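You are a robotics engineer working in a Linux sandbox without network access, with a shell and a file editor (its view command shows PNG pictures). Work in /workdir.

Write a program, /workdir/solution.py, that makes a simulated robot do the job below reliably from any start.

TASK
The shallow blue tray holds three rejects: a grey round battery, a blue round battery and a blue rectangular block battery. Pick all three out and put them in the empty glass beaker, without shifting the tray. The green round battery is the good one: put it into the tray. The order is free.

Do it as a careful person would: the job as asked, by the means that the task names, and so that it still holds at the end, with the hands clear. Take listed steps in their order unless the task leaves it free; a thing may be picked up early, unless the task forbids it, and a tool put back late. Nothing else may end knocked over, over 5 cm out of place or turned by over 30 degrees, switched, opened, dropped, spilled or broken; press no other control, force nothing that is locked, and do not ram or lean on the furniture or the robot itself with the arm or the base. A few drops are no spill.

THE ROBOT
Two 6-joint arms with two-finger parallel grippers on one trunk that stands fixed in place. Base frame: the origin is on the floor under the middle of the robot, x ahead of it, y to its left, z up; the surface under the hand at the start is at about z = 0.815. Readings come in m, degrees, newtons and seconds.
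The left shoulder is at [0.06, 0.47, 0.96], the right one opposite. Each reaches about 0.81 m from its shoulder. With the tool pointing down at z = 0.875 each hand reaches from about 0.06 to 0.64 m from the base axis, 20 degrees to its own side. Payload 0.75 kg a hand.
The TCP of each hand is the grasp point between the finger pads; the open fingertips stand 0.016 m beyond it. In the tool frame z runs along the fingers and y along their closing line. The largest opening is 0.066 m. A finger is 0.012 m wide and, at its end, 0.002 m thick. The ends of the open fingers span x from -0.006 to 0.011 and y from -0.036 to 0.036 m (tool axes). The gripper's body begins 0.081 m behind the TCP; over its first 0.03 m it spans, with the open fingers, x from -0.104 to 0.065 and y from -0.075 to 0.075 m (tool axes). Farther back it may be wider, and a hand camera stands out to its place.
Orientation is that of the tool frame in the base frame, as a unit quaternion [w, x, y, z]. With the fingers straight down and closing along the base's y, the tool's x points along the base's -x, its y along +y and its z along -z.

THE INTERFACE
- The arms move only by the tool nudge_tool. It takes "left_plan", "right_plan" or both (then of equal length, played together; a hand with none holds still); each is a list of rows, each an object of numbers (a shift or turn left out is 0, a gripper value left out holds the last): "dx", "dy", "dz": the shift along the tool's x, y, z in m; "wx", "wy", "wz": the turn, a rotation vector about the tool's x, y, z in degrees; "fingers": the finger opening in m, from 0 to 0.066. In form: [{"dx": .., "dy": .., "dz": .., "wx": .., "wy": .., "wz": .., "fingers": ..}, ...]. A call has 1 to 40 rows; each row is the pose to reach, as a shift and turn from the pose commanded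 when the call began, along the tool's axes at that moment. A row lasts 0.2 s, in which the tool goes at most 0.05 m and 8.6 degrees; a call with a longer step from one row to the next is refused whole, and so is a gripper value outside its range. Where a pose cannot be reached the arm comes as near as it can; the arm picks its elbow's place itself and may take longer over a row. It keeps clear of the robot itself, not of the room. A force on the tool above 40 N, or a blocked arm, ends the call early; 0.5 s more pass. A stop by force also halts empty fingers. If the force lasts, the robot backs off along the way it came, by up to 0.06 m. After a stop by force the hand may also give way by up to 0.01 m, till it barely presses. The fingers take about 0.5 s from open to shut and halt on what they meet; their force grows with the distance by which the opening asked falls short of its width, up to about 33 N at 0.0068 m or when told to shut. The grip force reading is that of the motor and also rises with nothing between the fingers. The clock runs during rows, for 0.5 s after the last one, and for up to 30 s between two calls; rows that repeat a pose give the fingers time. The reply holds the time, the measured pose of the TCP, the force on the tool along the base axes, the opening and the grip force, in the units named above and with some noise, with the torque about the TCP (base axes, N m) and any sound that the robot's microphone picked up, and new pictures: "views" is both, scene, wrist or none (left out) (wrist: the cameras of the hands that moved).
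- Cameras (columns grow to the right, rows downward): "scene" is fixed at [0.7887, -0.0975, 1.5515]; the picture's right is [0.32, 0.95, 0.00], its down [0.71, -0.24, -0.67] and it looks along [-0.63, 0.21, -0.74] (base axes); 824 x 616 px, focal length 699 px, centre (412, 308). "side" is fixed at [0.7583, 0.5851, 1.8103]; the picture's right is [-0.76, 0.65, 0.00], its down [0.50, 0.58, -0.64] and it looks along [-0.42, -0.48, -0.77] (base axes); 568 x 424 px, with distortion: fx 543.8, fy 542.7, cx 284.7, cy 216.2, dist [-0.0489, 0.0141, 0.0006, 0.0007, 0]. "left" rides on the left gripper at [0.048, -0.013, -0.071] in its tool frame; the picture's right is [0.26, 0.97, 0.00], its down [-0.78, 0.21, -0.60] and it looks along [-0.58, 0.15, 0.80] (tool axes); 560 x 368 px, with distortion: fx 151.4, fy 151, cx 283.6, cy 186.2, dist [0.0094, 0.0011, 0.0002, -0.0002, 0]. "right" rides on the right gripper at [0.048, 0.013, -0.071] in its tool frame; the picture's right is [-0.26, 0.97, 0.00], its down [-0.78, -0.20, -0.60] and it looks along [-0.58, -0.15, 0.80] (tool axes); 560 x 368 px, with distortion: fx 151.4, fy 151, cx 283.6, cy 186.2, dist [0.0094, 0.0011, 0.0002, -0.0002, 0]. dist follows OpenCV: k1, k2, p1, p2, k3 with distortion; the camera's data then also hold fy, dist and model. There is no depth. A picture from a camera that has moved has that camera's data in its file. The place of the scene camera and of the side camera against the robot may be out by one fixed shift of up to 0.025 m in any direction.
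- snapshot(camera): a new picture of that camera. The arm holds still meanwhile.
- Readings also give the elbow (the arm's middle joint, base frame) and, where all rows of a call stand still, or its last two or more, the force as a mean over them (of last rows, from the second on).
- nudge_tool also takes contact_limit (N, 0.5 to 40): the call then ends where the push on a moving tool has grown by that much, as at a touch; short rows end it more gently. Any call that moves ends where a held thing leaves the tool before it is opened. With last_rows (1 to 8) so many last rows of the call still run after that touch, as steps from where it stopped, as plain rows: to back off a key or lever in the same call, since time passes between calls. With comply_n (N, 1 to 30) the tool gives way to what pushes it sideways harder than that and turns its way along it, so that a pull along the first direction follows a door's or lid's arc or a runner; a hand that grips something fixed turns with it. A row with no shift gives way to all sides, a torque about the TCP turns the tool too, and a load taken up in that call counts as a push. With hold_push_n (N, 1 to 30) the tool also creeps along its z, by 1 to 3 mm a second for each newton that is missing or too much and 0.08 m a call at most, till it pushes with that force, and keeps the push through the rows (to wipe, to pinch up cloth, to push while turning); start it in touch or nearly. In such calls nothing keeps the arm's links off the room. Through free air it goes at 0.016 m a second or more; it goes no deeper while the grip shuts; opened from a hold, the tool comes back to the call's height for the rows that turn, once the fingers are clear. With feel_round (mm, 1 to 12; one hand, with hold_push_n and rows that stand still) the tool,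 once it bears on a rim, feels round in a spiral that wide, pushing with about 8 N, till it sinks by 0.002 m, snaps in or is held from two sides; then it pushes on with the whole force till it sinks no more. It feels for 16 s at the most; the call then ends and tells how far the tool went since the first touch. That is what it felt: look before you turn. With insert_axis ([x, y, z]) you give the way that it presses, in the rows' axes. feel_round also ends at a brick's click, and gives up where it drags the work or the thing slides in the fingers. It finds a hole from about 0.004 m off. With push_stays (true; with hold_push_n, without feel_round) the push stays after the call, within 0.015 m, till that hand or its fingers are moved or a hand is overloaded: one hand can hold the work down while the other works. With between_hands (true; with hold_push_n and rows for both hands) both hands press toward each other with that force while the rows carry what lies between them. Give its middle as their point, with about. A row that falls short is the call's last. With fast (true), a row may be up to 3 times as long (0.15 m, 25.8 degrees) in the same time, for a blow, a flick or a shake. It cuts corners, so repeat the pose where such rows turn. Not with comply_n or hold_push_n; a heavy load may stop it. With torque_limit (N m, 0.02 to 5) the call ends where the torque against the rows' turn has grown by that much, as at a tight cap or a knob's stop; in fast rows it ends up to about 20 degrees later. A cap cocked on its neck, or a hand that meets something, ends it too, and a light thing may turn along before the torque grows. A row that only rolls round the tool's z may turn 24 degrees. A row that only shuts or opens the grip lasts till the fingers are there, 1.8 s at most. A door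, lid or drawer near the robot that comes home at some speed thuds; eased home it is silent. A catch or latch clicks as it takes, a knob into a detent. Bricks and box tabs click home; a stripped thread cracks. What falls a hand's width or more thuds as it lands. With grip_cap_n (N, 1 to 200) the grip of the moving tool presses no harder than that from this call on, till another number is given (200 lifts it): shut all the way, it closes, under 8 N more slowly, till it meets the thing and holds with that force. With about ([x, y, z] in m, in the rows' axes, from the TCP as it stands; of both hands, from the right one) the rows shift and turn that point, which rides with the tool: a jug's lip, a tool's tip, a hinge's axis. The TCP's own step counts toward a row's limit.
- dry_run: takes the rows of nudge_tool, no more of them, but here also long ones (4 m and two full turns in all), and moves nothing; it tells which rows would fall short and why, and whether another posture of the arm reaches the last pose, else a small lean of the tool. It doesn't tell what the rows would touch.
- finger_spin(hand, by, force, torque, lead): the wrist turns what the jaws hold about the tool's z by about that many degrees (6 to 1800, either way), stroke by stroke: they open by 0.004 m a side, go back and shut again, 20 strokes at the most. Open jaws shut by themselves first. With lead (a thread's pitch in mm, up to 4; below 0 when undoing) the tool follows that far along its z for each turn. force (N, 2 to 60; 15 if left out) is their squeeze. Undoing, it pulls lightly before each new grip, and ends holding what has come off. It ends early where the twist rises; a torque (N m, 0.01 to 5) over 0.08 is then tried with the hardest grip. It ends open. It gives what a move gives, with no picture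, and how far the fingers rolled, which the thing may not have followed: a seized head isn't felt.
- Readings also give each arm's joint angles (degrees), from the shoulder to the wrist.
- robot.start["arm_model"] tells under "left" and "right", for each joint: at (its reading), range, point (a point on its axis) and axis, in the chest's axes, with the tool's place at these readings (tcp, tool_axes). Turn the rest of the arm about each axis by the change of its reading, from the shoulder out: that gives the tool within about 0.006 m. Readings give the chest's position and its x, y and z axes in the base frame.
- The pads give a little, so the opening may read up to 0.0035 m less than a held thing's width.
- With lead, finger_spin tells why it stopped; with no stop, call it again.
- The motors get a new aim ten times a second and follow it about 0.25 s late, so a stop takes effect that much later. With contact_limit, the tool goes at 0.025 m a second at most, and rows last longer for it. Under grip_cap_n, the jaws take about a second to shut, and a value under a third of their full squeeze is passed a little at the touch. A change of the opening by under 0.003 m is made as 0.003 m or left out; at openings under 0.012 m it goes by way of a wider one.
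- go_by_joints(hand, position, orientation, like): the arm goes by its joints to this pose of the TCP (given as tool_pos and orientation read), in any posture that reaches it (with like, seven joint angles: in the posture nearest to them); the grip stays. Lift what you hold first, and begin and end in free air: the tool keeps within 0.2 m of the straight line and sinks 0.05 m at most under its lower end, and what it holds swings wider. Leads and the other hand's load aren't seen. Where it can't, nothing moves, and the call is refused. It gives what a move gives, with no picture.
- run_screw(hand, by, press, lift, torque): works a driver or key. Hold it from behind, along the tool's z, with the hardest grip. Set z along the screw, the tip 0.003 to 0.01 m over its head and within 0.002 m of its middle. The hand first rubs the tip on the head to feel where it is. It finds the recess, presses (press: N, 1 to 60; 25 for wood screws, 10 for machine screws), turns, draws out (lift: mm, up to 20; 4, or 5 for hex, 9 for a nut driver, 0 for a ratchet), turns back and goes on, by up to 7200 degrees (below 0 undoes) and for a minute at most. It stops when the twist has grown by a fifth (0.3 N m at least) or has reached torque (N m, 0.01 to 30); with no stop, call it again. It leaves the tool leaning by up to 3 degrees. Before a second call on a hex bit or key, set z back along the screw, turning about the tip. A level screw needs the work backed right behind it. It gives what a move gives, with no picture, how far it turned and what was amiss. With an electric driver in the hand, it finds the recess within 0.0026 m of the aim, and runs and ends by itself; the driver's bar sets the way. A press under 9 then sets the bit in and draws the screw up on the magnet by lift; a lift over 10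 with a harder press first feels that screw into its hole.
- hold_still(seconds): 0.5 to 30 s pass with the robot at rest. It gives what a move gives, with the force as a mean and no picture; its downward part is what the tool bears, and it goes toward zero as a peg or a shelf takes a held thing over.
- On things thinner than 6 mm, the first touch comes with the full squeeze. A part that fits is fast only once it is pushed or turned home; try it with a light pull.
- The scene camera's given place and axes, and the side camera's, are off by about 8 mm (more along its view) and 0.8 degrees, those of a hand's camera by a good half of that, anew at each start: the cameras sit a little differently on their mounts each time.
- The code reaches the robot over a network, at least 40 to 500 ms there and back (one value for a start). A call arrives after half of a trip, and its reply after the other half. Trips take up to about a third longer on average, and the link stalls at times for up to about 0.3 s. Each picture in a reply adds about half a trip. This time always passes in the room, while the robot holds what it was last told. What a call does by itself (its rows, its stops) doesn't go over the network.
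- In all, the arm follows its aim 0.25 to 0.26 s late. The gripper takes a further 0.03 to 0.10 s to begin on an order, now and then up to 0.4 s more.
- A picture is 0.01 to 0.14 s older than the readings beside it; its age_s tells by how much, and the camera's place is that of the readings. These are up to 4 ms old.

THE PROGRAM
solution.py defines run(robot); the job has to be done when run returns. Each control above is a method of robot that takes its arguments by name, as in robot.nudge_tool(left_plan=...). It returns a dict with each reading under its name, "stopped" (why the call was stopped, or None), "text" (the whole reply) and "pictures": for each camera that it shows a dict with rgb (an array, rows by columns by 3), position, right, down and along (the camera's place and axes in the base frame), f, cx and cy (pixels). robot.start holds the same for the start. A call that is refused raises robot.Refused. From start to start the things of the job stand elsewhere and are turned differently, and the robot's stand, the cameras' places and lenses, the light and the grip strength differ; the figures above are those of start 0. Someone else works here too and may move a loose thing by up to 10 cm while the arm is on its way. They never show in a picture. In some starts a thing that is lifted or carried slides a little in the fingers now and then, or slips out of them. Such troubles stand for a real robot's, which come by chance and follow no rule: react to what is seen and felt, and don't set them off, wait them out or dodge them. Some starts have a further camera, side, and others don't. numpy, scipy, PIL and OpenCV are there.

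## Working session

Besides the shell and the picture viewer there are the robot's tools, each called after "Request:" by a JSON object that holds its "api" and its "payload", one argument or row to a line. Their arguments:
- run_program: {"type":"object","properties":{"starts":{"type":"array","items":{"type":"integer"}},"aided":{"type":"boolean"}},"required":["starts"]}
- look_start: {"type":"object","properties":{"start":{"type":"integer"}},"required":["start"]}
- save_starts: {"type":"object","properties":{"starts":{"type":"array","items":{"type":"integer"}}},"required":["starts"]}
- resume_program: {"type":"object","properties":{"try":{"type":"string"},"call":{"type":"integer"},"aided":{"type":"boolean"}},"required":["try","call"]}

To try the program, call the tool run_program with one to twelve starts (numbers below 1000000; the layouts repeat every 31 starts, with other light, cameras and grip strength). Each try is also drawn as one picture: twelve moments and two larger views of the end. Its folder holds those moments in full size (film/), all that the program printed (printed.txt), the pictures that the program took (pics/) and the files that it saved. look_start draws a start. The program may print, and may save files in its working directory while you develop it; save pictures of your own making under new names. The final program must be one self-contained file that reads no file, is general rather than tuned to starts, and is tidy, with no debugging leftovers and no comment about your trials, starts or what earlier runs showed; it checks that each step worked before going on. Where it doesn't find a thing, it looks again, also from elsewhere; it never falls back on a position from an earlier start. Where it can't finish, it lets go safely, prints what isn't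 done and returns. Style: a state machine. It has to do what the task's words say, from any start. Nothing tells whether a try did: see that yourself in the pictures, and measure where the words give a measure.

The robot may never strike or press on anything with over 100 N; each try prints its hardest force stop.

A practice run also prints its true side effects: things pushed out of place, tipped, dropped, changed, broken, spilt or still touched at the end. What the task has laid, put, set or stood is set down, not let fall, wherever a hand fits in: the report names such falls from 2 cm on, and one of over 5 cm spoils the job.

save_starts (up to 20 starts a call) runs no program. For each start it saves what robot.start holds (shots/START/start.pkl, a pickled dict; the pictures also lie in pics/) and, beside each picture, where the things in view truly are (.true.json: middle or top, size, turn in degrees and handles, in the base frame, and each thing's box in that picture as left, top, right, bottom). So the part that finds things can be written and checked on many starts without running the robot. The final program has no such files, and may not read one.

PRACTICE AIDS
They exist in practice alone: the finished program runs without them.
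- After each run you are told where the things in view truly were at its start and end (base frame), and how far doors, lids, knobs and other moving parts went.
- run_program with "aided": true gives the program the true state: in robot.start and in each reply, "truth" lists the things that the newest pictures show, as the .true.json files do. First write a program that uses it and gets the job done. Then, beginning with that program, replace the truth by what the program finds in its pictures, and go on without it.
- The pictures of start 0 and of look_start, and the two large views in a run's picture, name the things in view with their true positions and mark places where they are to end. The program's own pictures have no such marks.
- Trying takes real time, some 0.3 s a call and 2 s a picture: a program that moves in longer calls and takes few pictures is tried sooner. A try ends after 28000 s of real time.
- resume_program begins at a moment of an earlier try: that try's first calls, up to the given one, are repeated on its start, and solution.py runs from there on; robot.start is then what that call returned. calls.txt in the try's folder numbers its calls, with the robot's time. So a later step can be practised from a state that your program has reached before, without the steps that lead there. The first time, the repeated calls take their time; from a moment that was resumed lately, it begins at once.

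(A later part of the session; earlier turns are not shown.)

View /workdir/out/a.jpg

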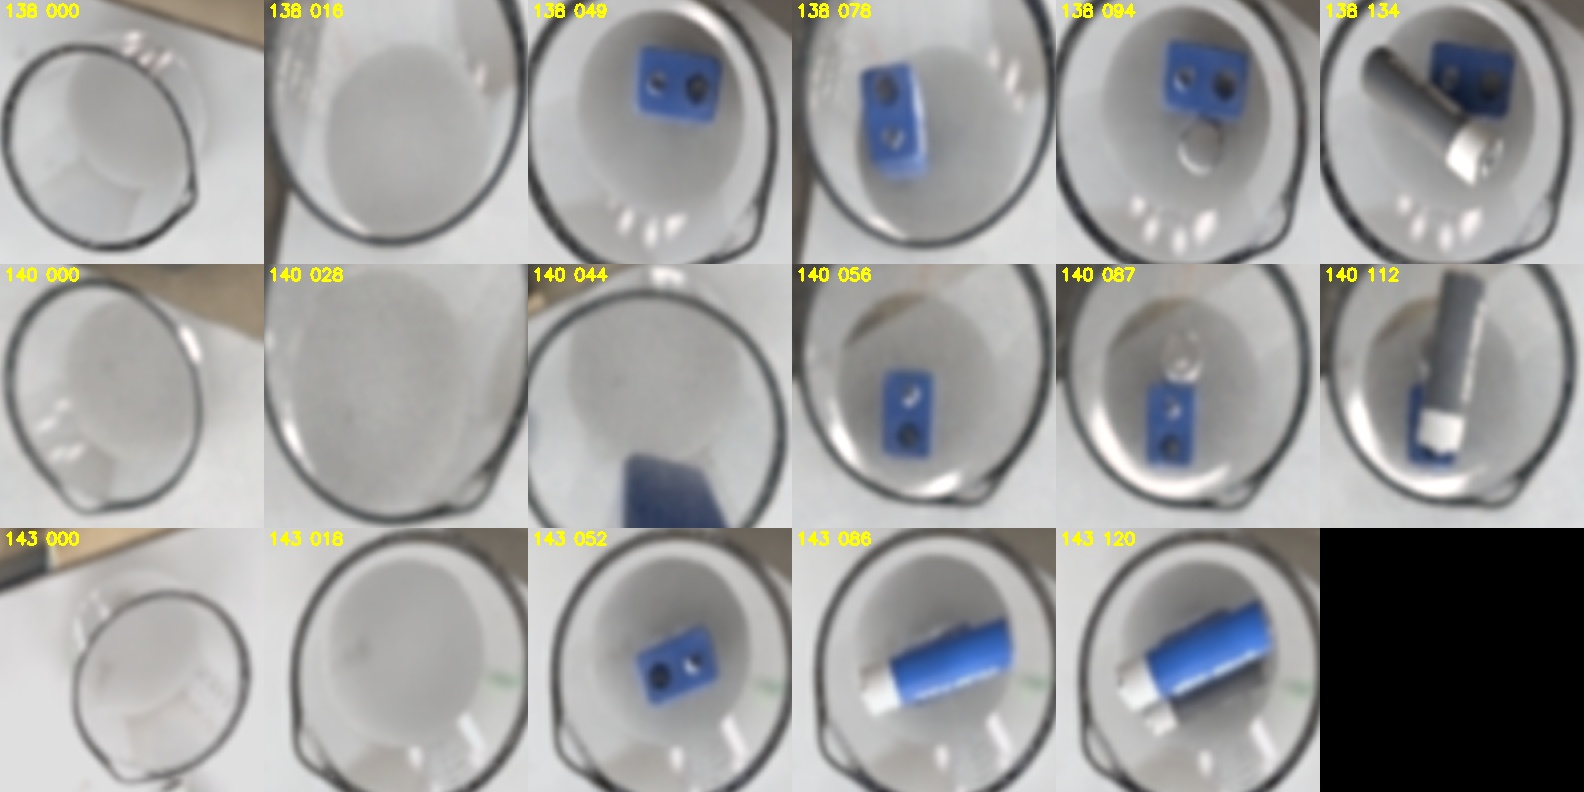

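Request:
{"api": "run_program", "payload": {
  "starts": [148,149,150,151,152,153,154,155,156,157,158,159],
  "aided": false
}}

```text
start 148: the program ran to its end; ended at 345 s after 150 calls; force stops 0; side effects: none; picture: runs/033_start148/film.png
truly, at the start (base frame, m): block battery middle [0.549, 0.037, 0.843], turned 0.0 degrees; lab beaker middle [0.338, 0.063, 0.862], turned 178.0 degrees; rechargeable battery middle [0.54, -0.034, 0.826], turned 0.0 degrees; rechargeable battery middle [0.54, -0.002, 0.826], turned 0.0 degrees; rechargeable battery middle [0.41, -0.272, 0.822], turned -73.0 degrees; battery tray top [0.54, 0.0, 0.818], turned -90.0 degrees; battery tray middle [0.54, 0.0, 0.824], turned -90.0 degrees; cross screwdriver middle [0.6, -0.23, 0.83], turned -84.0 degrees
truly, at the end (base frame, m): block battery middle [0.333, 0.071, 0.843], turned -68.0 degrees; lab beaker middle [0.34, 0.062, 0.862], turned 179.0 degrees; rechargeable battery middle [0.341, 0.052, 0.826], turned 18.0 degrees; rechargeable battery middle [0.351, 0.08, 0.845], turned -37.0 degrees; rechargeable battery middle [0.541, -0.002, 0.826], turned -133.0 degrees; battery tray top [0.54, -0.006, 0.818], turned -89.0 degrees; kitchen scale tare button middle [0.614, 0.415, 0.834], slid to -0.0 (shut 0.0, open 0.002); spray bottle trigger middle [0.69, -0.523, 1.04], turned to -0.0 degrees (shut 0.0, open 20.0); plywood offcut middle [0.62, 0.36, 0.818], turned -40.0 degrees; spray bottle middle [0.677, -0.489, 0.95], turned 110.0 degrees
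truly, parts that move: kitchen scale tare button slides from 0 (shut) to 2 (open) mm: -0 at the start, -0 to -0 on the way, -0 at the end; spray bottle trigger turns from 0 (shut) to 20 (open) degrees: -0 at the start, -0 to -0 on the way, -0 at the end; test key slides from 0 (shut) to 2 (open) mm: -0 at the start, -0 to -0 on the way, -0 at the end; charger switch turns from -12 (shut) to 12 (open) degrees: -12 at the start, -12 to -12 on the way, -12 at the end; tester spring contact slides from 0 (shut) to 4 (open) mm: -0 at the start, -0 to -0 on the way, -0 at the end; right spring contact slides from 0 (shut) to 4 (open) mm: -0 at the start, -0 to -0 on the way, -0 at the end; left spring contact slides from 0 (shut) to 4 (open) mm: -0 at the start, -0 to -0 on the way, -0 at the end
Setback: carry was cut short: stopped in row 6 (right hand): the held thing left the tool; the commanded pose is now the measured one
Done: the three rejects are in the beaker and the green battery is in the tray.

start 149: the program ran to its end; ended at 244 s after 127 calls; force stops 0; side effects: none; picture: runs/033_start149/film.png
truly, at the start (base frame, m): block battery middle [0.549, 0.137, 0.843], turned 0.0 degrees; lab beaker middle [0.342, 0.03, 0.862], turned -116.0 degrees; rechargeable battery middle [0.54, 0.066, 0.826], turned 0.0 degrees; rechargeable battery middle [0.54, 0.098, 0.826], turned 0.0 degrees; rechargeable battery middle [0.542, -0.037, 0.822], turned -77.0 degrees; battery tray top [0.54, 0.1, 0.818], turned -90.0 degrees; battery tray middle [0.54, 0.1, 0.824], turned -90.0 degrees; cross screwdriver middle [0.6, -0.13, 0.83], turned -84.0 degrees; index card middle [0.42, 1.07, 0.816], turned -90.0 degrees
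truly, at the end (base frame, m): block battery middle [0.342, 0.017, 0.843], turned -43.0 degrees; lab beaker middle [0.341, 0.034, 0.862], turned -115.0 degrees; rechargeable battery middle [0.346, 0.05, 0.842], turned -17.0 degrees; rechargeable battery middle [0.341, 0.04, 0.826], turned 6.0 degrees; rechargeable battery middle [0.54, 0.104, 0.826], turned -14.0 degrees; battery tray top [0.54, 0.102, 0.818], turned -90.0 degrees; music kit middle [0.409, -0.684, 0.827], turned -90.0 degrees; spray bottle trigger middle [0.69, -0.423, 1.04], turned to -0.0 degrees (shut 0.0, open 20.0); kitchen scale tare button middle [0.614, 0.515, 0.834], slid to -0.0 (shut 0.0, open 0.002); plywood offcut middle [0.62, 0.46, 0.818], turned -40.0 degrees; spray bottle middle [0.677, -0.389, 0.95], turned 110.0 degrees
truly, parts that move: kitchen scale tare button slides from 0 (shut) to 2 (open) mm: -0 at the start, -0 to -0 on the way, -0 at the end; spray bottle trigger turns from 0 (shut) to 20 (open) degrees: -0 at the start, -0 to -0 on the way, -0 at the end; test key slides from 0 (shut) to 2 (open) mm: -0 at the start, -0 to -0 on the way, -0 at the end; charger switch turns from -12 (shut) to 12 (open) degrees: -12 at the start, -12 to -12 on the way, -12 at the end; right spring contact slides from 0 (shut) to 4 (open) mm: -0 at the start, -0 to -0 on the way, -0 at the end; tester spring contact slides from 0 (shut) to 4 (open) mm: -0 at the start, -0 to -0 on the way, -0 at the end; left spring contact slides from 0 (shut) to 4 (open) mm: -0 at the start, -0 to -0 on the way, -0 at the end
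Done: the three rejects are in the beaker and the green battery is in the tray.

start 150: the program ran to its end; ended at 251 s after 127 calls; force stops 0; side effects: none; picture: runs/033_start150/film.png
truly, at the start (base frame, m): block battery middle [0.549, -0.013, 0.843], turned 0.0 degrees; lab beaker middle [0.427, -0.101, 0.862], turned 27.0 degrees; rechargeable battery middle [0.54, -0.084, 0.826], turned 0.0 degrees; rechargeable battery middle [0.54, -0.052, 0.826], turned 0.0 degrees; rechargeable battery middle [0.375, -0.322, 0.822], turned 138.0 degrees; battery tray top [0.54, -0.05, 0.818], turned -90.0 degrees; cross screwdriver middle [0.6, -0.28, 0.83], turned -84.0 degrees; bead cup middle [0.66, 0.72, 0.858], turned -90.0 degrees; index card middle [0.42, 0.92, 0.816], turned -90.0 degrees; battery tray middle [0.54, -0.05, 0.824], turned -90.0 degrees
truly, at the end (base frame, m): block battery middle [0.426, -0.118, 0.843], turned 3.0 degrees; lab beaker middle [0.427, -0.104, 0.862], turned 25.0 degrees; rechargeable battery middle [0.424, -0.103, 0.834], turned 3.0 degrees; rechargeable battery middle [0.436, -0.095, 0.826], turned -38.0 degrees; rechargeable battery middle [0.551, -0.078, 0.826], turned -134.0 degrees; battery tray top [0.54, -0.05, 0.818], turned -90.0 degrees; kitchen scale tare button middle [0.614, 0.365, 0.834], slid to -0.0 (shut 0.0, open 0.002); spray bottle trigger middle [0.69, -0.573, 1.04], turned to -0.0 degrees (shut 0.0, open 20.0); plywood offcut middle [0.62, 0.31, 0.818], turned -40.0 degrees; cross screwdriver middle [0.6, -0.28, 0.83], turned -84.0 degrees
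truly, parts that move: kitchen scale tare button slides from 0 (shut) to 2 (open) mm: -0 at the start, -0 to -0 on the way, -0 at the end; spray bottle trigger turns from 0 (shut) to 20 (open) degrees: -0 at the start, -0 to -0 on the way, -0 at the end; tester spring contact slides from 0 (shut) to 4 (open) mm: -0 at the start, -0 to -0 on the way, -0 at the end; test key slides from 0 (shut) to 2 (open) mm: -0 at the start, -0 to -0 on the way, -0 at the end; right spring contact slides from 0 (shut) to 4 (open) mm: -0 at the start, -0 to -0 on the way, -0 at the end; left spring contact slides from 0 (shut) to 4 (open) mm: -0 at the start, -0 to -0 on the way, -0 at the end
Done: the three rejects are in the beaker and the green battery is in the tray.

start 151: the program ran to its end; ended at 296 s after 148 calls; force stops 0; side effects: screwdriver was pushed out of place; picture: runs/033_start151/film.png
truly, at the start (base frame, m): block battery middle [0.549, 0.087, 0.843], turned 0.0 degrees; lab beaker middle [0.344, 0.074, 0.862], turned 133.0 degrees; rechargeable battery middle [0.54, 0.016, 0.826], turned 0.0 degrees; rechargeable battery middle [0.54, 0.048, 0.826], turned 0.0 degrees; rechargeable battery middle [0.51, -0.055, 0.822], turned 34.0 degrees; battery tray top [0.54, 0.05, 0.818], turned -90.0 degrees; battery tray middle [0.54, 0.05, 0.824], turned -90.0 degrees; cross screwdriver middle [0.6, -0.18, 0.83], turned -84.0 degrees
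truly, at the end (base frame, m): block battery middle [0.335, 0.078, 0.843], turned -41.0 degrees; lab beaker middle [0.343, 0.064, 0.862], turned 130.0 degrees; rechargeable battery middle [0.525, 0.03, 0.826], turned 53.0 degrees; battery tray top [0.54, 0.05, 0.818], turned -90.0 degrees; spray bottle trigger middle [0.69, -0.473, 1.04], turned to -0.0 degrees (shut 0.0, open 20.0); music kit middle [0.409, -0.734, 0.827], turned -90.0 degrees; kitchen scale tare button middle [0.614, 0.465, 0.834], slid to -0.0 (shut 0.0, open 0.002); plywood offcut middle [0.62, 0.41, 0.818], turned -40.0 degrees; spray bottle middle [0.677, -0.439, 0.95], turned 110.0 degrees
truly, parts that move: kitchen scale tare button slides from 0 (shut) to 2 (open) mm: -0 at the start, -0 to -0 on the way, -0 at the end; spray bottle trigger turns from 0 (shut) to 20 (open) degrees: -0 at the start, -0 to -0 on the way, -0 at the end; tester spring contact slides from 0 (shut) to 4 (open) mm: -0 at the start, -0 to -0 on the way, -0 at the end; test key slides from 0 (shut) to 2 (open) mm: -0 at the start, -0 to -0 on the way, -0 at the end; right spring contact slides from 0 (shut) to 4 (open) mm: -0 at the start, -0 to -0 on the way, -0 at the end; left spring contact slides from 0 (shut) to 4 (open) mm: -0 at the start, -0 to -0 on the way, -0 at the end; charger switch turns from -12 (shut) to 12 (open) degrees: -12 at the start, -12 to -12 on the way, -12 at the end
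Setback: the green battery is no longer where it was
Done: the three rejects are in the beaker and the green battery is in the tray.

start 152: the program ran to its end; ended at 446 s after 190 calls; force stops 0; side effects: none; picture: runs/033_start152/film.png
truly, at the start (base frame, m): block battery middle [0.549, 0.037, 0.843], turned 0.0 degrees; lab beaker middle [0.379, 0.029, 0.862], turned 125.0 degrees; rechargeable battery middle [0.54, -0.034, 0.826], turned 0.0 degrees; rechargeable battery middle [0.54, -0.002, 0.826], turned 0.0 degrees; rechargeable battery middle [0.416, -0.055, 0.822], turned -169.0 degrees; battery tray top [0.54, 0.0, 0.818], turned -90.0 degrees; battery tray middle [0.54, 0.0, 0.824], turned -90.0 degrees; tester spring contact middle [0.621, 0.107, 0.841], slid to -0.0 (shut 0.0, open 0.004); cross screwdriver middle [0.6, -0.23, 0.83], turned -84.0 degrees
truly, at the end (base frame, m): block battery middle [0.374, 0.033, 0.828], turned 8.0 degrees; lab beaker middle [0.379, 0.034, 0.862], turned 125.0 degrees; rechargeable battery middle [0.372, 0.045, 0.843], turned 33.0 degrees; rechargeable battery middle [0.384, 0.032, 0.843], turned 27.0 degrees; rechargeable battery middle [0.537, -0.004, 0.826], turned -130.0 degrees; battery tray top [0.543, 0.0, 0.818], turned -89.0 degrees; kitchen scale tare button middle [0.614, 0.415, 0.834], slid to -0.0 (shut 0.0, open 0.002); spray bottle trigger middle [0.69, -0.523, 1.04], turned to -0.0 degrees (shut 0.0, open 20.0); plywood offcut middle [0.62, 0.36, 0.818], turned -40.0 degrees; spray bottle middle [0.677, -0.489, 0.95], turned 110.0 degrees
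truly, parts that move: tester spring contact slides from 0 (shut) to 4 (open) mm: -0 at the start, -0 to -0 on the way, -0 at the end; kitchen scale tare button slides from 0 (shut) to 2 (open) mm: -0 at the start, -0 to -0 on the way, -0 at the end; spray bottle trigger turns from 0 (shut) to 20 (open) degrees: -0 at the start, -0 to -0 on the way, -0 at the end; test key slides from 0 (shut) to 2 (open) mm: -0 at the start, -0 to -0 on the way, -0 at the end; right spring contact slides from 0 (shut) to 4 (open) mm: -0 at the start, -0 to -0 on the way, -0 at the end; left spring contact slides from 0 (shut) to 4 (open) mm: -0 at the start, -0 to -0 on the way, -0 at the end; charger switch turns from -12 (shut) to 12 (open) degrees: -12 at the start, -12 to -12 on the way, -12 at the end
Setback: carry was cut short: stopped in row 7 (left hand): the held thing left the tool; the commanded pose is now the measured one
Setback: carry was cut short: stopped in row 6 (right hand): the held thing left the tool; the commanded pose is now the measured one
Setback: the blue battery is no longer where it was
Done: the three rejects are in the beaker and the green battery is in the tray.

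start 153: the program ran to its end; ended at 257 s after 133 calls; force stops 1, the hardest at 40 N; side effects: none; picture: runs/033_start153/film.png
truly, at the start (base frame, m): block battery middle [0.499, 0.087, 0.843], turned 0.0 degrees; lab beaker middle [0.282, 0.152, 0.862], turned 75.0 degrees; rechargeable battery middle [0.49, 0.016, 0.826], turned 0.0 degrees; rechargeable battery middle [0.49, 0.048, 0.826], turned 0.0 degrees; rechargeable battery middle [0.421, -0.053, 0.822], turned 33.0 degrees; battery tray top [0.49, 0.05, 0.818], turned -90.0 degrees; battery tray middle [0.49, 0.05, 0.824], turned -90.0 degrees; tester spring contact middle [0.571, 0.157, 0.841], slid to -0.0 (shut 0.0, open 0.004); cross screwdriver middle [0.55, -0.18, 0.83], turned -84.0 degrees; battery tester middle [0.62, 0.15, 0.829], turned -98.0 degrees; test key middle [0.642, 0.147, 0.844], slid to -0.0 (shut 0.0, open 0.002); plywood offcut middle [0.57, 0.41, 0.818], turned -40.0 degrees
truly, at the end (base frame, m): lab beaker middle [0.28, 0.156, 0.862], turned 76.0 degrees; rechargeable battery middle [0.265, 0.175, 0.844], turned -156.0 degrees; rechargeable battery middle [0.48, 0.031, 0.826], turned 44.0 degrees; battery tray top [0.49, 0.05, 0.818], turned -90.0 degrees; spray bottle trigger middle [0.64, -0.473, 1.04], turned to -0.0 degrees (shut 0.0, open 20.0); kitchen scale tare button middle [0.564, 0.465, 0.834], slid to -0.0 (shut 0.0, open 0.002); spray bottle middle [0.627, -0.439, 0.95], turned 110.0 degrees; plywood offcut middle [0.57, 0.41, 0.818], turned -40.0 degrees; music kit middle [0.359, -0.734, 0.827], turned -90.0 degrees
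truly, parts that move: tester spring contact slides from 0 (shut) to 4 (open) mm: -0 at the start, -0 to -0 on the way, -0 at the end; test key slides from 0 (shut) to 2 (open) mm: -0 at the start, -0 to -0 on the way, -0 at the end; kitchen scale tare button slides from 0 (shut) to 2 (open) mm: -0 at the start, -0 to -0 on the way, -0 at the end; spray bottle trigger turns from 0 (shut) to 20 (open) degrees: -0 at the start, -0 to -0 on the way, -0 at the end; charger switch turns from -12 (shut) to 12 (open) degrees: -12 at the start, -12 to -12 on the way, -12 at the end; right spring contact slides from 0 (shut) to 4 (open) mm: -0 at the start, -0 to -0 on the way, -0 at the end; left spring contact slides from 0 (shut) to 4 (open) mm: -0 at the start, -0 to -0 on the way, -0 at the end
Setback: grasp was cut short: stopped in row 1 (left hand): the force on the tool passed its limit at 40 N (the readings are from after the stop); the commanded pose is now the measured one
Done: the three rejects are in the beaker and the green battery is in the tray.

start 154: the program ran to its end; ended at 236 s after 134 calls; force stops 0; side effects: none; picture: runs/033_start154/film.png
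truly, at the start (base frame, m): block battery middle [0.549, 0.137, 0.843], turned 0.0 degrees; lab beaker middle [0.34, 0.173, 0.862], turned -27.0 degrees; rechargeable battery middle [0.54, 0.066, 0.826], turned 0.0 degrees; rechargeable battery middle [0.54, 0.098, 0.826], turned 0.0 degrees; rechargeable battery middle [0.423, -0.203, 0.822], turned -80.0 degrees; battery tray top [0.54, 0.1, 0.818], turned -90.0 degrees; battery tray middle [0.54, 0.1, 0.824], turned -90.0 degrees; tester spring contact middle [0.621, 0.207, 0.841], slid to -0.0 (shut 0.0, open 0.004); cross screwdriver middle [0.6, -0.13, 0.83], turned -84.0 degrees; battery tester middle [0.67, 0.2, 0.829], turned -98.0 degrees
truly, at the end (base frame, m): block battery middle [0.332, 0.163, 0.843], turned -110.0 degrees; lab beaker middle [0.337, 0.175, 0.862], turned -24.0 degrees; rechargeable battery middle [0.531, 0.063, 0.826], turned -134.0 degrees; battery tray top [0.54, 0.098, 0.818], turned -90.0 degrees; music kit middle [0.409, -0.684, 0.827], turned -90.0 degrees; spray bottle trigger middle [0.69, -0.423, 1.04], turned to -0.0 degrees (shut 0.0, open 20.0); kitchen scale tare button middle [0.614, 0.515, 0.834], slid to -0.0 (shut 0.0, open 0.002); plywood offcut middle [0.62, 0.46, 0.818], turned -40.0 degrees; spray bottle middle [0.677, -0.389, 0.95], turned 110.0 degrees
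truly, parts that move: tester spring contact slides from 0 (shut) to 4 (open) mm: -0 at the start, -0 to -0 on the way, -0 at the end; kitchen scale tare button slides from 0 (shut) to 2 (open) mm: -0 at the start, -0 to -0 on the way, -0 at the end; spray bottle trigger turns from 0 (shut) to 20 (open) degrees: -0 at the start, -0 to -0 on the way, -0 at the end; test key slides from 0 (shut) to 2 (open) mm: -0 at the start, -0 to -0 on the way, -0 at the end; charger switch turns from -12 (shut) to 12 (open) degrees: -12 at the start, -12 to -12 on the way, -12 at the end; right spring contact slides from 0 (shut) to 4 (open) mm: -0 at the start, -0 to -0 on the way, -0 at the end
Done: the three rejects are in the beaker and the green battery is in the tray.

start 155: the program ran to its end; ended at 381 s after 160 calls; force stops 0; side effects: none; picture: runs/033_start155/film.png
truly, at the start (base frame, m): block battery middle [0.499, 0.137, 0.843], turned 0.0 degrees; lab beaker middle [0.385, 0.142, 0.862], turned 156.0 degrees; rechargeable battery middle [0.49, 0.066, 0.826], turned 0.0 degrees; rechargeable battery middle [0.49, 0.098, 0.826], turned 0.0 degrees; rechargeable battery middle [0.297, -0.14, 0.822], turned -19.0 degrees; battery tray top [0.49, 0.1, 0.818], turned -90.0 degrees; battery tray middle [0.49, 0.1, 0.824], turned -90.0 degrees; tester spring contact middle [0.571, 0.207, 0.841], slid to -0.0 (shut 0.0, open 0.004); cross screwdriver middle [0.55, -0.13, 0.83], turned -84.0 degrees; battery tester middle [0.62, 0.2, 0.829], turned -98.0 degrees; test key middle [0.642, 0.197, 0.844], slid to -0.0 (shut 0.0, open 0.002)
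truly, at the end (base frame, m): block battery middle [0.389, 0.136, 0.843], turned -39.0 degrees; lab beaker middle [0.381, 0.147, 0.862], turned 157.0 degrees; rechargeable battery middle [0.376, 0.155, 0.826], turned 19.0 degrees; rechargeable battery middle [0.371, 0.169, 0.844], turned 77.0 degrees; rechargeable battery middle [0.489, 0.103, 0.826], turned -118.0 degrees; battery tray top [0.49, 0.099, 0.818], turned -90.0 degrees; spray bottle trigger middle [0.64, -0.423, 1.04], turned to -0.0 degrees (shut 0.0, open 20.0); music kit middle [0.359, -0.684, 0.827], turned -90.0 degrees; kitchen scale tare button middle [0.564, 0.515, 0.834], slid to -0.0 (shut 0.0, open 0.002); plywood offcut middle [0.57, 0.46, 0.818], turned -40.0 degrees; spray bottle middle [0.627, -0.389, 0.95], turned 110.0 degrees; tester spring contact middle [0.571, 0.207, 0.841], slid to -0.0 (shut 0.0, open 0.004)
truly, parts that move: tester spring contact slides from 0 (shut) to 4 (open) mm: -0 at the start, -0 to -0 on the way, -0 at the end; test key slides from 0 (shut) to 2 (open) mm: -0 at the start, -0 to -0 on the way, -0 at the end; kitchen scale tare button slides from 0 (shut) to 2 (open) mm: -0 at the start, -0 to -0 on the way, -0 at the end; spray bottle trigger turns from 0 (shut) to 20 (open) degrees: -0 at the start, -0 to -0 on the way, -0 at the end; right spring contact slides from 0 (shut) to 4 (open) mm: -0 at the start, -0 to -0 on the way, -0 at the end; left spring contact slides from 0 (shut) to 4 (open) mm: -0 at the start, -0 to -0 on the way, -0 at the end
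Setback: carry was cut short: stopped in row 6 (left hand): the held thing left the tool; the commanded pose is now the measured one
Setback: grasp was cut short: stopped in row 3 (left hand): the held thing left the tool; the commanded pose is now the measured one
Done: the three rejects are in the beaker and the green battery is in the tray.

start 156: the program ran to its end; ended at 237 s after 117 calls; force stops 0; side effects: none; picture: runs/033_start156/film.png
truly, at the start (base frame, m): block battery middle [0.449, -0.013, 0.843], turned 0.0 degrees; lab beaker middle [0.26, -0.09, 0.862], turned -29.0 degrees; rechargeable battery middle [0.44, -0.084, 0.826], turned 0.0 degrees; rechargeable battery middle [0.44, -0.052, 0.826], turned 0.0 degrees; rechargeable battery middle [0.322, -0.188, 0.822], turned -10.0 degrees; battery tray top [0.44, -0.05, 0.818], turned -90.0 degrees; cross screwdriver middle [0.5, -0.28, 0.83], turned -84.0 degrees; battery tray middle [0.44, -0.05, 0.824], turned -90.0 degrees; tester spring contact middle [0.521, 0.057, 0.841], slid to -0.0 (shut 0.0, open 0.004); failed print middle [0.61, -0.18, 0.823], turned -90.0 degrees; printed gear middle [0.62, -0.25, 0.826], turned -90.0 degrees; battery tester middle [0.57, 0.05, 0.829], turned -98.0 degrees; test key middle [0.592, 0.047, 0.844], slid to -0.0 (shut 0.0, open 0.002); spray bottle trigger middle [0.59, -0.573, 1.04], turned to -0.0 degrees (shut 0.0, open 20.0); spray bottle middle [0.577, -0.539, 0.95], turned 110.0 degrees; soldered prototype board middle [0.64, -0.38, 0.821], turned -76.0 degrees
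truly, at the end (base frame, m): block battery middle [0.259, -0.095, 0.828], turned -4.0 degrees; lab beaker middle [0.261, -0.093, 0.862], turned -29.0 degrees; rechargeable battery middle [0.256, -0.084, 0.843], turned 32.0 degrees; rechargeable battery middle [0.268, -0.102, 0.843], turned 35.0 degrees; rechargeable battery middle [0.441, -0.046, 0.826], turned -43.0 degrees; battery tray top [0.44, -0.048, 0.818], turned -90.0 degrees; kitchen scale tare button middle [0.514, 0.365, 0.834], slid to -0.0 (shut 0.0, open 0.002); spray bottle trigger middle [0.59, -0.573, 1.04], turned to -0.0 degrees (shut 0.0, open 20.0); spray bottle middle [0.577, -0.539, 0.95], turned 110.0 degrees; plywood offcut middle [0.52, 0.31, 0.818], turned -40.0 degrees; cross screwdriver middle [0.5, -0.28, 0.83], turned -84.0 degrees; kitchen scale middle [0.6, 0.42, 0.824], turned -90.0 degrees
truly, parts that move: tester spring contact slides from 0 (shut) to 4 (open) mm: -0 at the start, -0 to -0 on the way, -0 at the end; test key slides from 0 (shut) to 2 (open) mm: -0 at the start, -0 to -0 on the way, -0 at the end; spray bottle trigger turns from 0 (shut) to 20 (open) degrees: -0 at the start, -0 to -0 on the way, -0 at the end; kitchen scale tare button slides from 0 (shut) to 2 (open) mm: -0 at the start, -0 to -0 on the way, -0 at the end; right spring contact slides from 0 (shut) to 4 (open) mm: -0 at the start, -0 to -0 on the way, -0 at the end; left spring contact slides from 0 (shut) to 4 (open) mm: -0 at the start, -0 to -0 on the way, -0 at the end
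Done: the three rejects are in the beaker and the green battery is in the tray.

start 157: the program ran to its end; ended at 278 s after 132 calls; force stops 0; side effects: none; picture: runs/033_start157/film.png
truly, at the start (base frame, m): block battery middle [0.599, 0.037, 0.843], turned 0.0 degrees; lab beaker middle [0.46, 0.101, 0.862], turned -103.0 degrees; rechargeable battery middle [0.59, -0.034, 0.826], turned 0.0 degrees; rechargeable battery middle [0.59, -0.002, 0.826], turned 0.0 degrees; rechargeable battery middle [0.514, -0.226, 0.822], turned -114.0 degrees; battery tray top [0.59, 0.0, 0.818], turned -90.0 degrees; battery tray middle [0.59, 0.0, 0.824], turned -90.0 degrees
truly, at the end (base frame, m): block battery middle [0.464, 0.085, 0.843], turned -83.0 degrees; lab beaker middle [0.454, 0.097, 0.862], turned -101.0 degrees; rechargeable battery middle [0.448, 0.091, 0.835], turned 97.0 degrees; rechargeable battery middle [0.452, 0.105, 0.826], turned 7.0 degrees; rechargeable battery middle [0.583, -0.012, 0.826], turned -134.0 degrees; battery tray top [0.59, 0.0, 0.818], turned -90.0 degrees
truly, parts that move: tester spring contact slides from 0 (shut) to 4 (open) mm: -0 at the start, -0 to -0 on the way, -0 at the end; test key slides from 0 (shut) to 2 (open) mm: -0 at the start, -0 to -0 on the way, -0 at the end; right spring contact slides from 0 (shut) to 4 (open) mm: -0 at the start, -0 to -0 on the way, -0 at the end; charger switch turns from -12 (shut) to 12 (open) degrees: -12 at the start, -12 to -12 on the way, -12 at the end; kitchen scale tare button slides from 0 (shut) to 2 (open) mm: -0 at the start, -0 to -0 on the way, -0 at the end; left spring contact slides from 0 (shut) to 4 (open) mm: -0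 at the start, -0 to -0 on the way, -0 at the end; spray bottle trigger turns from 0 (shut) to 20 (open) degrees: -0 at the start, -0 to -0 on the way, -0 at the end
Done: the three rejects are in the beaker and the green battery is in the tray.

start 158: the program ran to its end; ended at 273 s after 122 calls; force stops 0; side effects: none; picture: runs/033_start158/film.png
truly, at the start (base frame, m): block battery middle [0.449, -0.013, 0.843], turned 0.0 degrees; lab beaker middle [0.251, -0.088, 0.862], turned 150.0 degrees; rechargeable battery middle [0.44, -0.084, 0.826], turned 0.0 degrees; rechargeable battery middle [0.44, -0.052, 0.826], turned 0.0 degrees; rechargeable battery middle [0.353, -0.248, 0.822], turned -118.0 degrees; battery tray top [0.44, -0.05, 0.818], turned -90.0 degrees; battery tray middle [0.44, -0.05, 0.824], turned -90.0 degrees; cross screwdriver middle [0.5, -0.28, 0.83], turned -84.0 degrees; tester spring contact middle [0.521, 0.057, 0.841], slid to -0.0 (shut 0.0, open 0.004); battery tester middle [0.57, 0.05, 0.829], turned -98.0 degrees; test key middle [0.592, 0.047, 0.844], slid to -0.0 (shut 0.0, open 0.002); failed print middle [0.61, -0.18, 0.823], turned -90.0 degrees; printed gear middle [0.62, -0.25, 0.826], turned -90.0 degrees; right spring contact middle [0.611, 0.182, 0.841], slid to -0.0 (shut 0.0, open 0.004)
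truly, at the end (base frame, m): block battery middle [0.254, -0.104, 0.843], turned 40.0 degrees; lab beaker middle [0.249, -0.089, 0.862], turned 146.0 degrees; rechargeable battery middle [0.244, -0.076, 0.834], turned 21.0 degrees; rechargeable battery middle [0.245, -0.091, 0.826], turned 40.0 degrees; rechargeable battery middle [0.439, -0.049, 0.826], turned -137.0 degrees; battery tray top [0.44, -0.05, 0.818], turned -90.0 degrees; kitchen scale tare button middle [0.514, 0.365, 0.834], slid to -0.0 (shut 0.0, open 0.002); spray bottle trigger middle [0.59, -0.573, 1.04], turned to -0.0 degrees (shut 0.0, open 20.0); spray bottle middle [0.577, -0.539, 0.95], turned 110.0 degrees; plywood offcut middle [0.52, 0.31, 0.818], turned -40.0 degrees; cross screwdriver middle [0.5, -0.28, 0.83], turned -84.0 degrees; kitchen scale middle [0.6, 0.42, 0.824], turned -90.0 degrees
truly, parts that move: tester spring contact slides from 0 (shut) to 4 (open) mm: -0 at the start, -0 to -0 on the way, -0 at the end; test key slides from 0 (shut) to 2 (open) mm: -0 at the start, -0 to -0 on the way, -0 at the end; right spring contact slides from 0 (shut) to 4 (open) mm: -0 at the start, -0 to -0 on the way, -0 at the end; kitchen scale tare button slides from 0 (shut) to 2 (open) mm: -0 at the start, -0 to -0 on the way, -0 at the end; spray bottle trigger turns from 0 (shut) to 20 (open) degrees: -0 at the start, -0 to -0 on the way, -0 at the end; left spring contact slides from 0 (shut) to 4 (open) mm: -0 at the start, -0 to -0 on the way, -0 at the end
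Done: the three rejects are in the beaker and the green battery is in the tray.

start 159: the program ran to its end; ended at 252 s after 122 calls; force stops 0; side effects: none; picture: runs/033_start159/film.png
truly, at the start (base frame, m): block battery middle [0.499, -0.013, 0.843], turned 0.0 degrees; lab beaker middle [0.327, -0.148, 0.862], turned -175.0 degrees; rechargeable battery middle [0.49, -0.084, 0.826], turned 0.0 degrees; rechargeable battery middle [0.49, -0.052, 0.826], turned 0.0 degrees; rechargeable battery middle [0.457, -0.263, 0.822], turned 114.0 degrees; battery tray top [0.49, -0.05, 0.818], turned -90.0 degrees; battery tray middle [0.49, -0.05, 0.824], turned -90.0 degrees; cross screwdriver middle [0.55, -0.28, 0.83], turned -84.0 degrees; tester spring contact middle [0.571, 0.057, 0.841], slid to -0.0 (shut 0.0, open 0.004); battery tester middle [0.62, 0.05, 0.829], turned -98.0 degrees; test key middle [0.642, 0.047, 0.844], slid to -0.0 (shut 0.0, open 0.002)
truly, at the end (base frame, m): block battery middle [0.326, -0.152, 0.828], turned 100.0 degrees; lab beaker middle [0.329, -0.149, 0.862], turned -174.0 degrees; rechargeable battery middle [0.325, -0.14, 0.843], turned 16.0 degrees; rechargeable battery middle [0.33, -0.157, 0.843], turned 21.0 degrees; rechargeable battery middle [0.493, -0.047, 0.826], turned 48.0 degrees; battery tray top [0.49, -0.048, 0.818], turned -90.0 degrees; kitchen scale tare button middle [0.564, 0.365, 0.834], slid to -0.0 (shut 0.0, open 0.002); spray bottle trigger middle [0.64, -0.573, 1.04], turned to -0.0 degrees (shut 0.0, open 20.0); plywood offcut middle [0.57, 0.31, 0.818], turned -40.0 degrees; spray bottle middle [0.627, -0.539, 0.95], turned 110.0 degrees; cross screwdriver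 middle [0.55, -0.28, 0.83], turned -84.0 degrees; kitchen scale middle [0.65, 0.42, 0.824], turned -90.0 degrees
truly, parts that move: tester spring contact slides from 0 (shut) to 4 (open) mm: -0 at the start, -0 to -0 on the way, -0 at the end; test key slides from 0 (shut) to 2 (open) mm: -0 at the start, -0 to -0 on the way, -0 at the end; kitchen scale tare button slides from 0 (shut) to 2 (open) mm: -0 at the start, -0 to -0 on the way, -0 at the end; spray bottle trigger turns from 0 (shut) to 20 (open) degrees: -0 at the start, -0 to -0 on the way, -0 at the end; right spring contact slides from 0 (shut) to 4 (open) mm: -0 at the start, -0 to -0 on the way, -0 at the end; left spring contact slides from 0 (shut) to 4 (open) mm: -0 at the start, -0 to -0 on the way, -0 at the end; charger switch turns from -12 (shut) to 12 (open) degrees: -12 at the start, -12 to -12 on the way, -12 at the end
Done: the three rejects are in the beaker and the green battery is in the tray.
```

View /workdir/runs/033_start151/film.png

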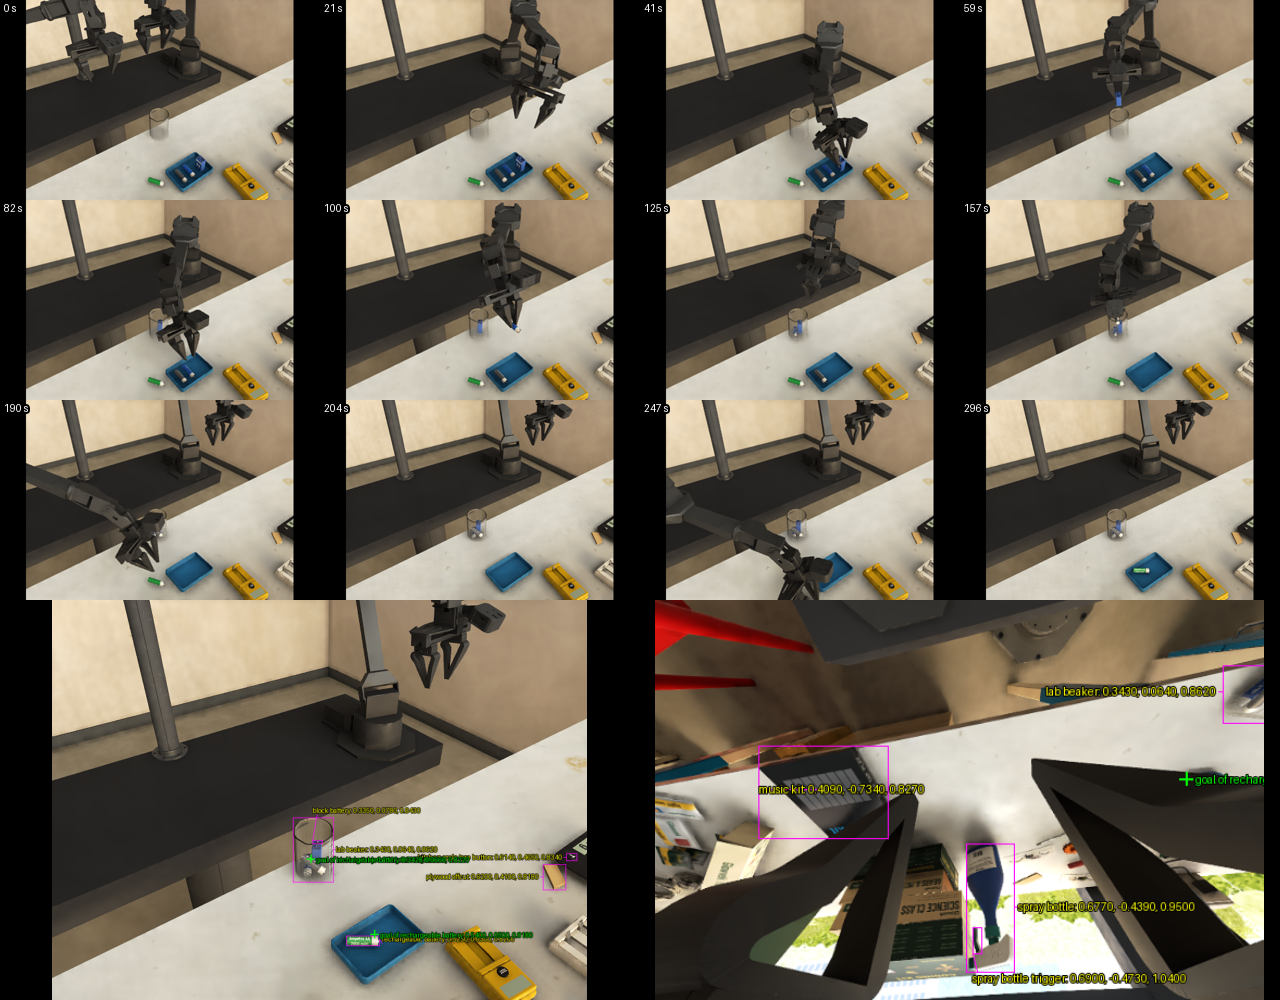

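```bash
cd /workdir/runs/033_start151; ls pics | grep png | tr '\n' ' '; ls film; tail -50 calls.txt | cut -c1-200
```

```text
000_left.png 000_right.png 000_scene.png 000_side.png 004_left.png 009_right.png 011_scene.png 012_side.png 013_left.png 017_left.png 018_left.png 020_scene.png 021_side.png 022_left.png 023_left.png 038_left.png 040_left.png 050_left.png 052_left.png 054_scene.png 055_side.png 056_left.png 057_left.png 070_left.png 071_left.png 086_left.png 088_left.png 089_scene.png 090_side.png 091_left.png 092_left.png 104_left.png 105_left.png 117_left.png 120_scene.png 121_side.png 122_right.png 123_right.png 125_scene.png 126_side.png 127_right.png 133_scene.png 134_side.png 135_left.png 137_left.png 140_right.png 141_right.png 143_scene.png 144_side.png 145_right.png 146_right.png 166_right.png 167_right.png 178_left.png 00_0s.png
01_21s.png
02_41s.png
03_59s.png
04_82s.png
05_100s.png
06_125s.png
07_157s.png
08_190s.png
09_204s.png
10_247s.png
11_296s.png
99 190.5 s snapshot
100 190.8 s snapshot
101 193.8 s nudge_tool
102 195.1 s nudge_tool
103 196.3 s nudge_tool
104 198.8 s nudge_tool
105 204.0 s nudge_tool
106 204.2 s snapshot
107 204.4 s snapshot
108 210.2 s nudge_tool
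109 212.2 s nudge_tool
110 215.7 s nudge_tool
111 220.6 s nudge_tool
112 226.0 s nudge_tool
113 234.2 s nudge_tool
114 234.5 s snapshot
115 234.7 s snapshot
116 237.5 s nudge_tool
117 239.5 s nudge_tool
118 240.8 s nudge_tool
119 241.8 s nudge_tool
120 242.9 s nudge_tool
121 243.9 s nudge_tool
122 245.0 s nudge_tool
123 246.0 s nudge_tool
124 247.0 s nudge_tool
125 248.1 s nudge_tool
126 249.1 s nudge_tool
127 250.2 s nudge_tool
128 251.2 s nudge_tool
129 252.2 s nudge_tool
130 254.5 s nudge_tool
131 255.7 s nudge_tool
132 257.1 s nudge_tool
133 258.3 s nudge_tool
134 260.9 s nudge_tool
135 264.4 s nudge_tool
136 266.8 s nudge_tool
137 268.7 s nudge_tool
138 269.8 s nudge_tool
139 270.8 s nudge_tool
140 271.9 s nudge_tool
141 273.5 s nudge_tool
142 274.8 s nudge_tool
143 276.0 s nudge_tool
144 278.7 s nudge_tool
145 284.5 s nudge_tool
146 289.8 s nudge_tool
147 291.4 s nudge_tool
148 296.4 s nudge_tool
```

```bash
cd /workdir/runs/033_start151/pics; python -c "
import cv2,numpy as np
n=['122_right','123_right','127_right','135_left','137_left','140_right','141_right','145_right','146_right']
ims=[cv2.putText(cv2.imread(k+'.png'),k,(5,20),0,0.7,(0,0,255),2) for k in n]
cv2.imwrite('/workdir/out/a.jpg',np.vstack([np.hstack(ims[i:i+3]) for i in (0,3,6)]))
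n=['121_side','126_side','134_side','144_side']
ims=[cv2.putText(cv2.imread(k+'.png'),k,(5,20),0,0.7,(0,0,255),2) for k in n]
cv2.imwrite('/workdir/out/b.jpg',np.vstack([np.hstack(ims[i:i+2]) for i in (0,2)]))
"
```

```text
(no output)
```

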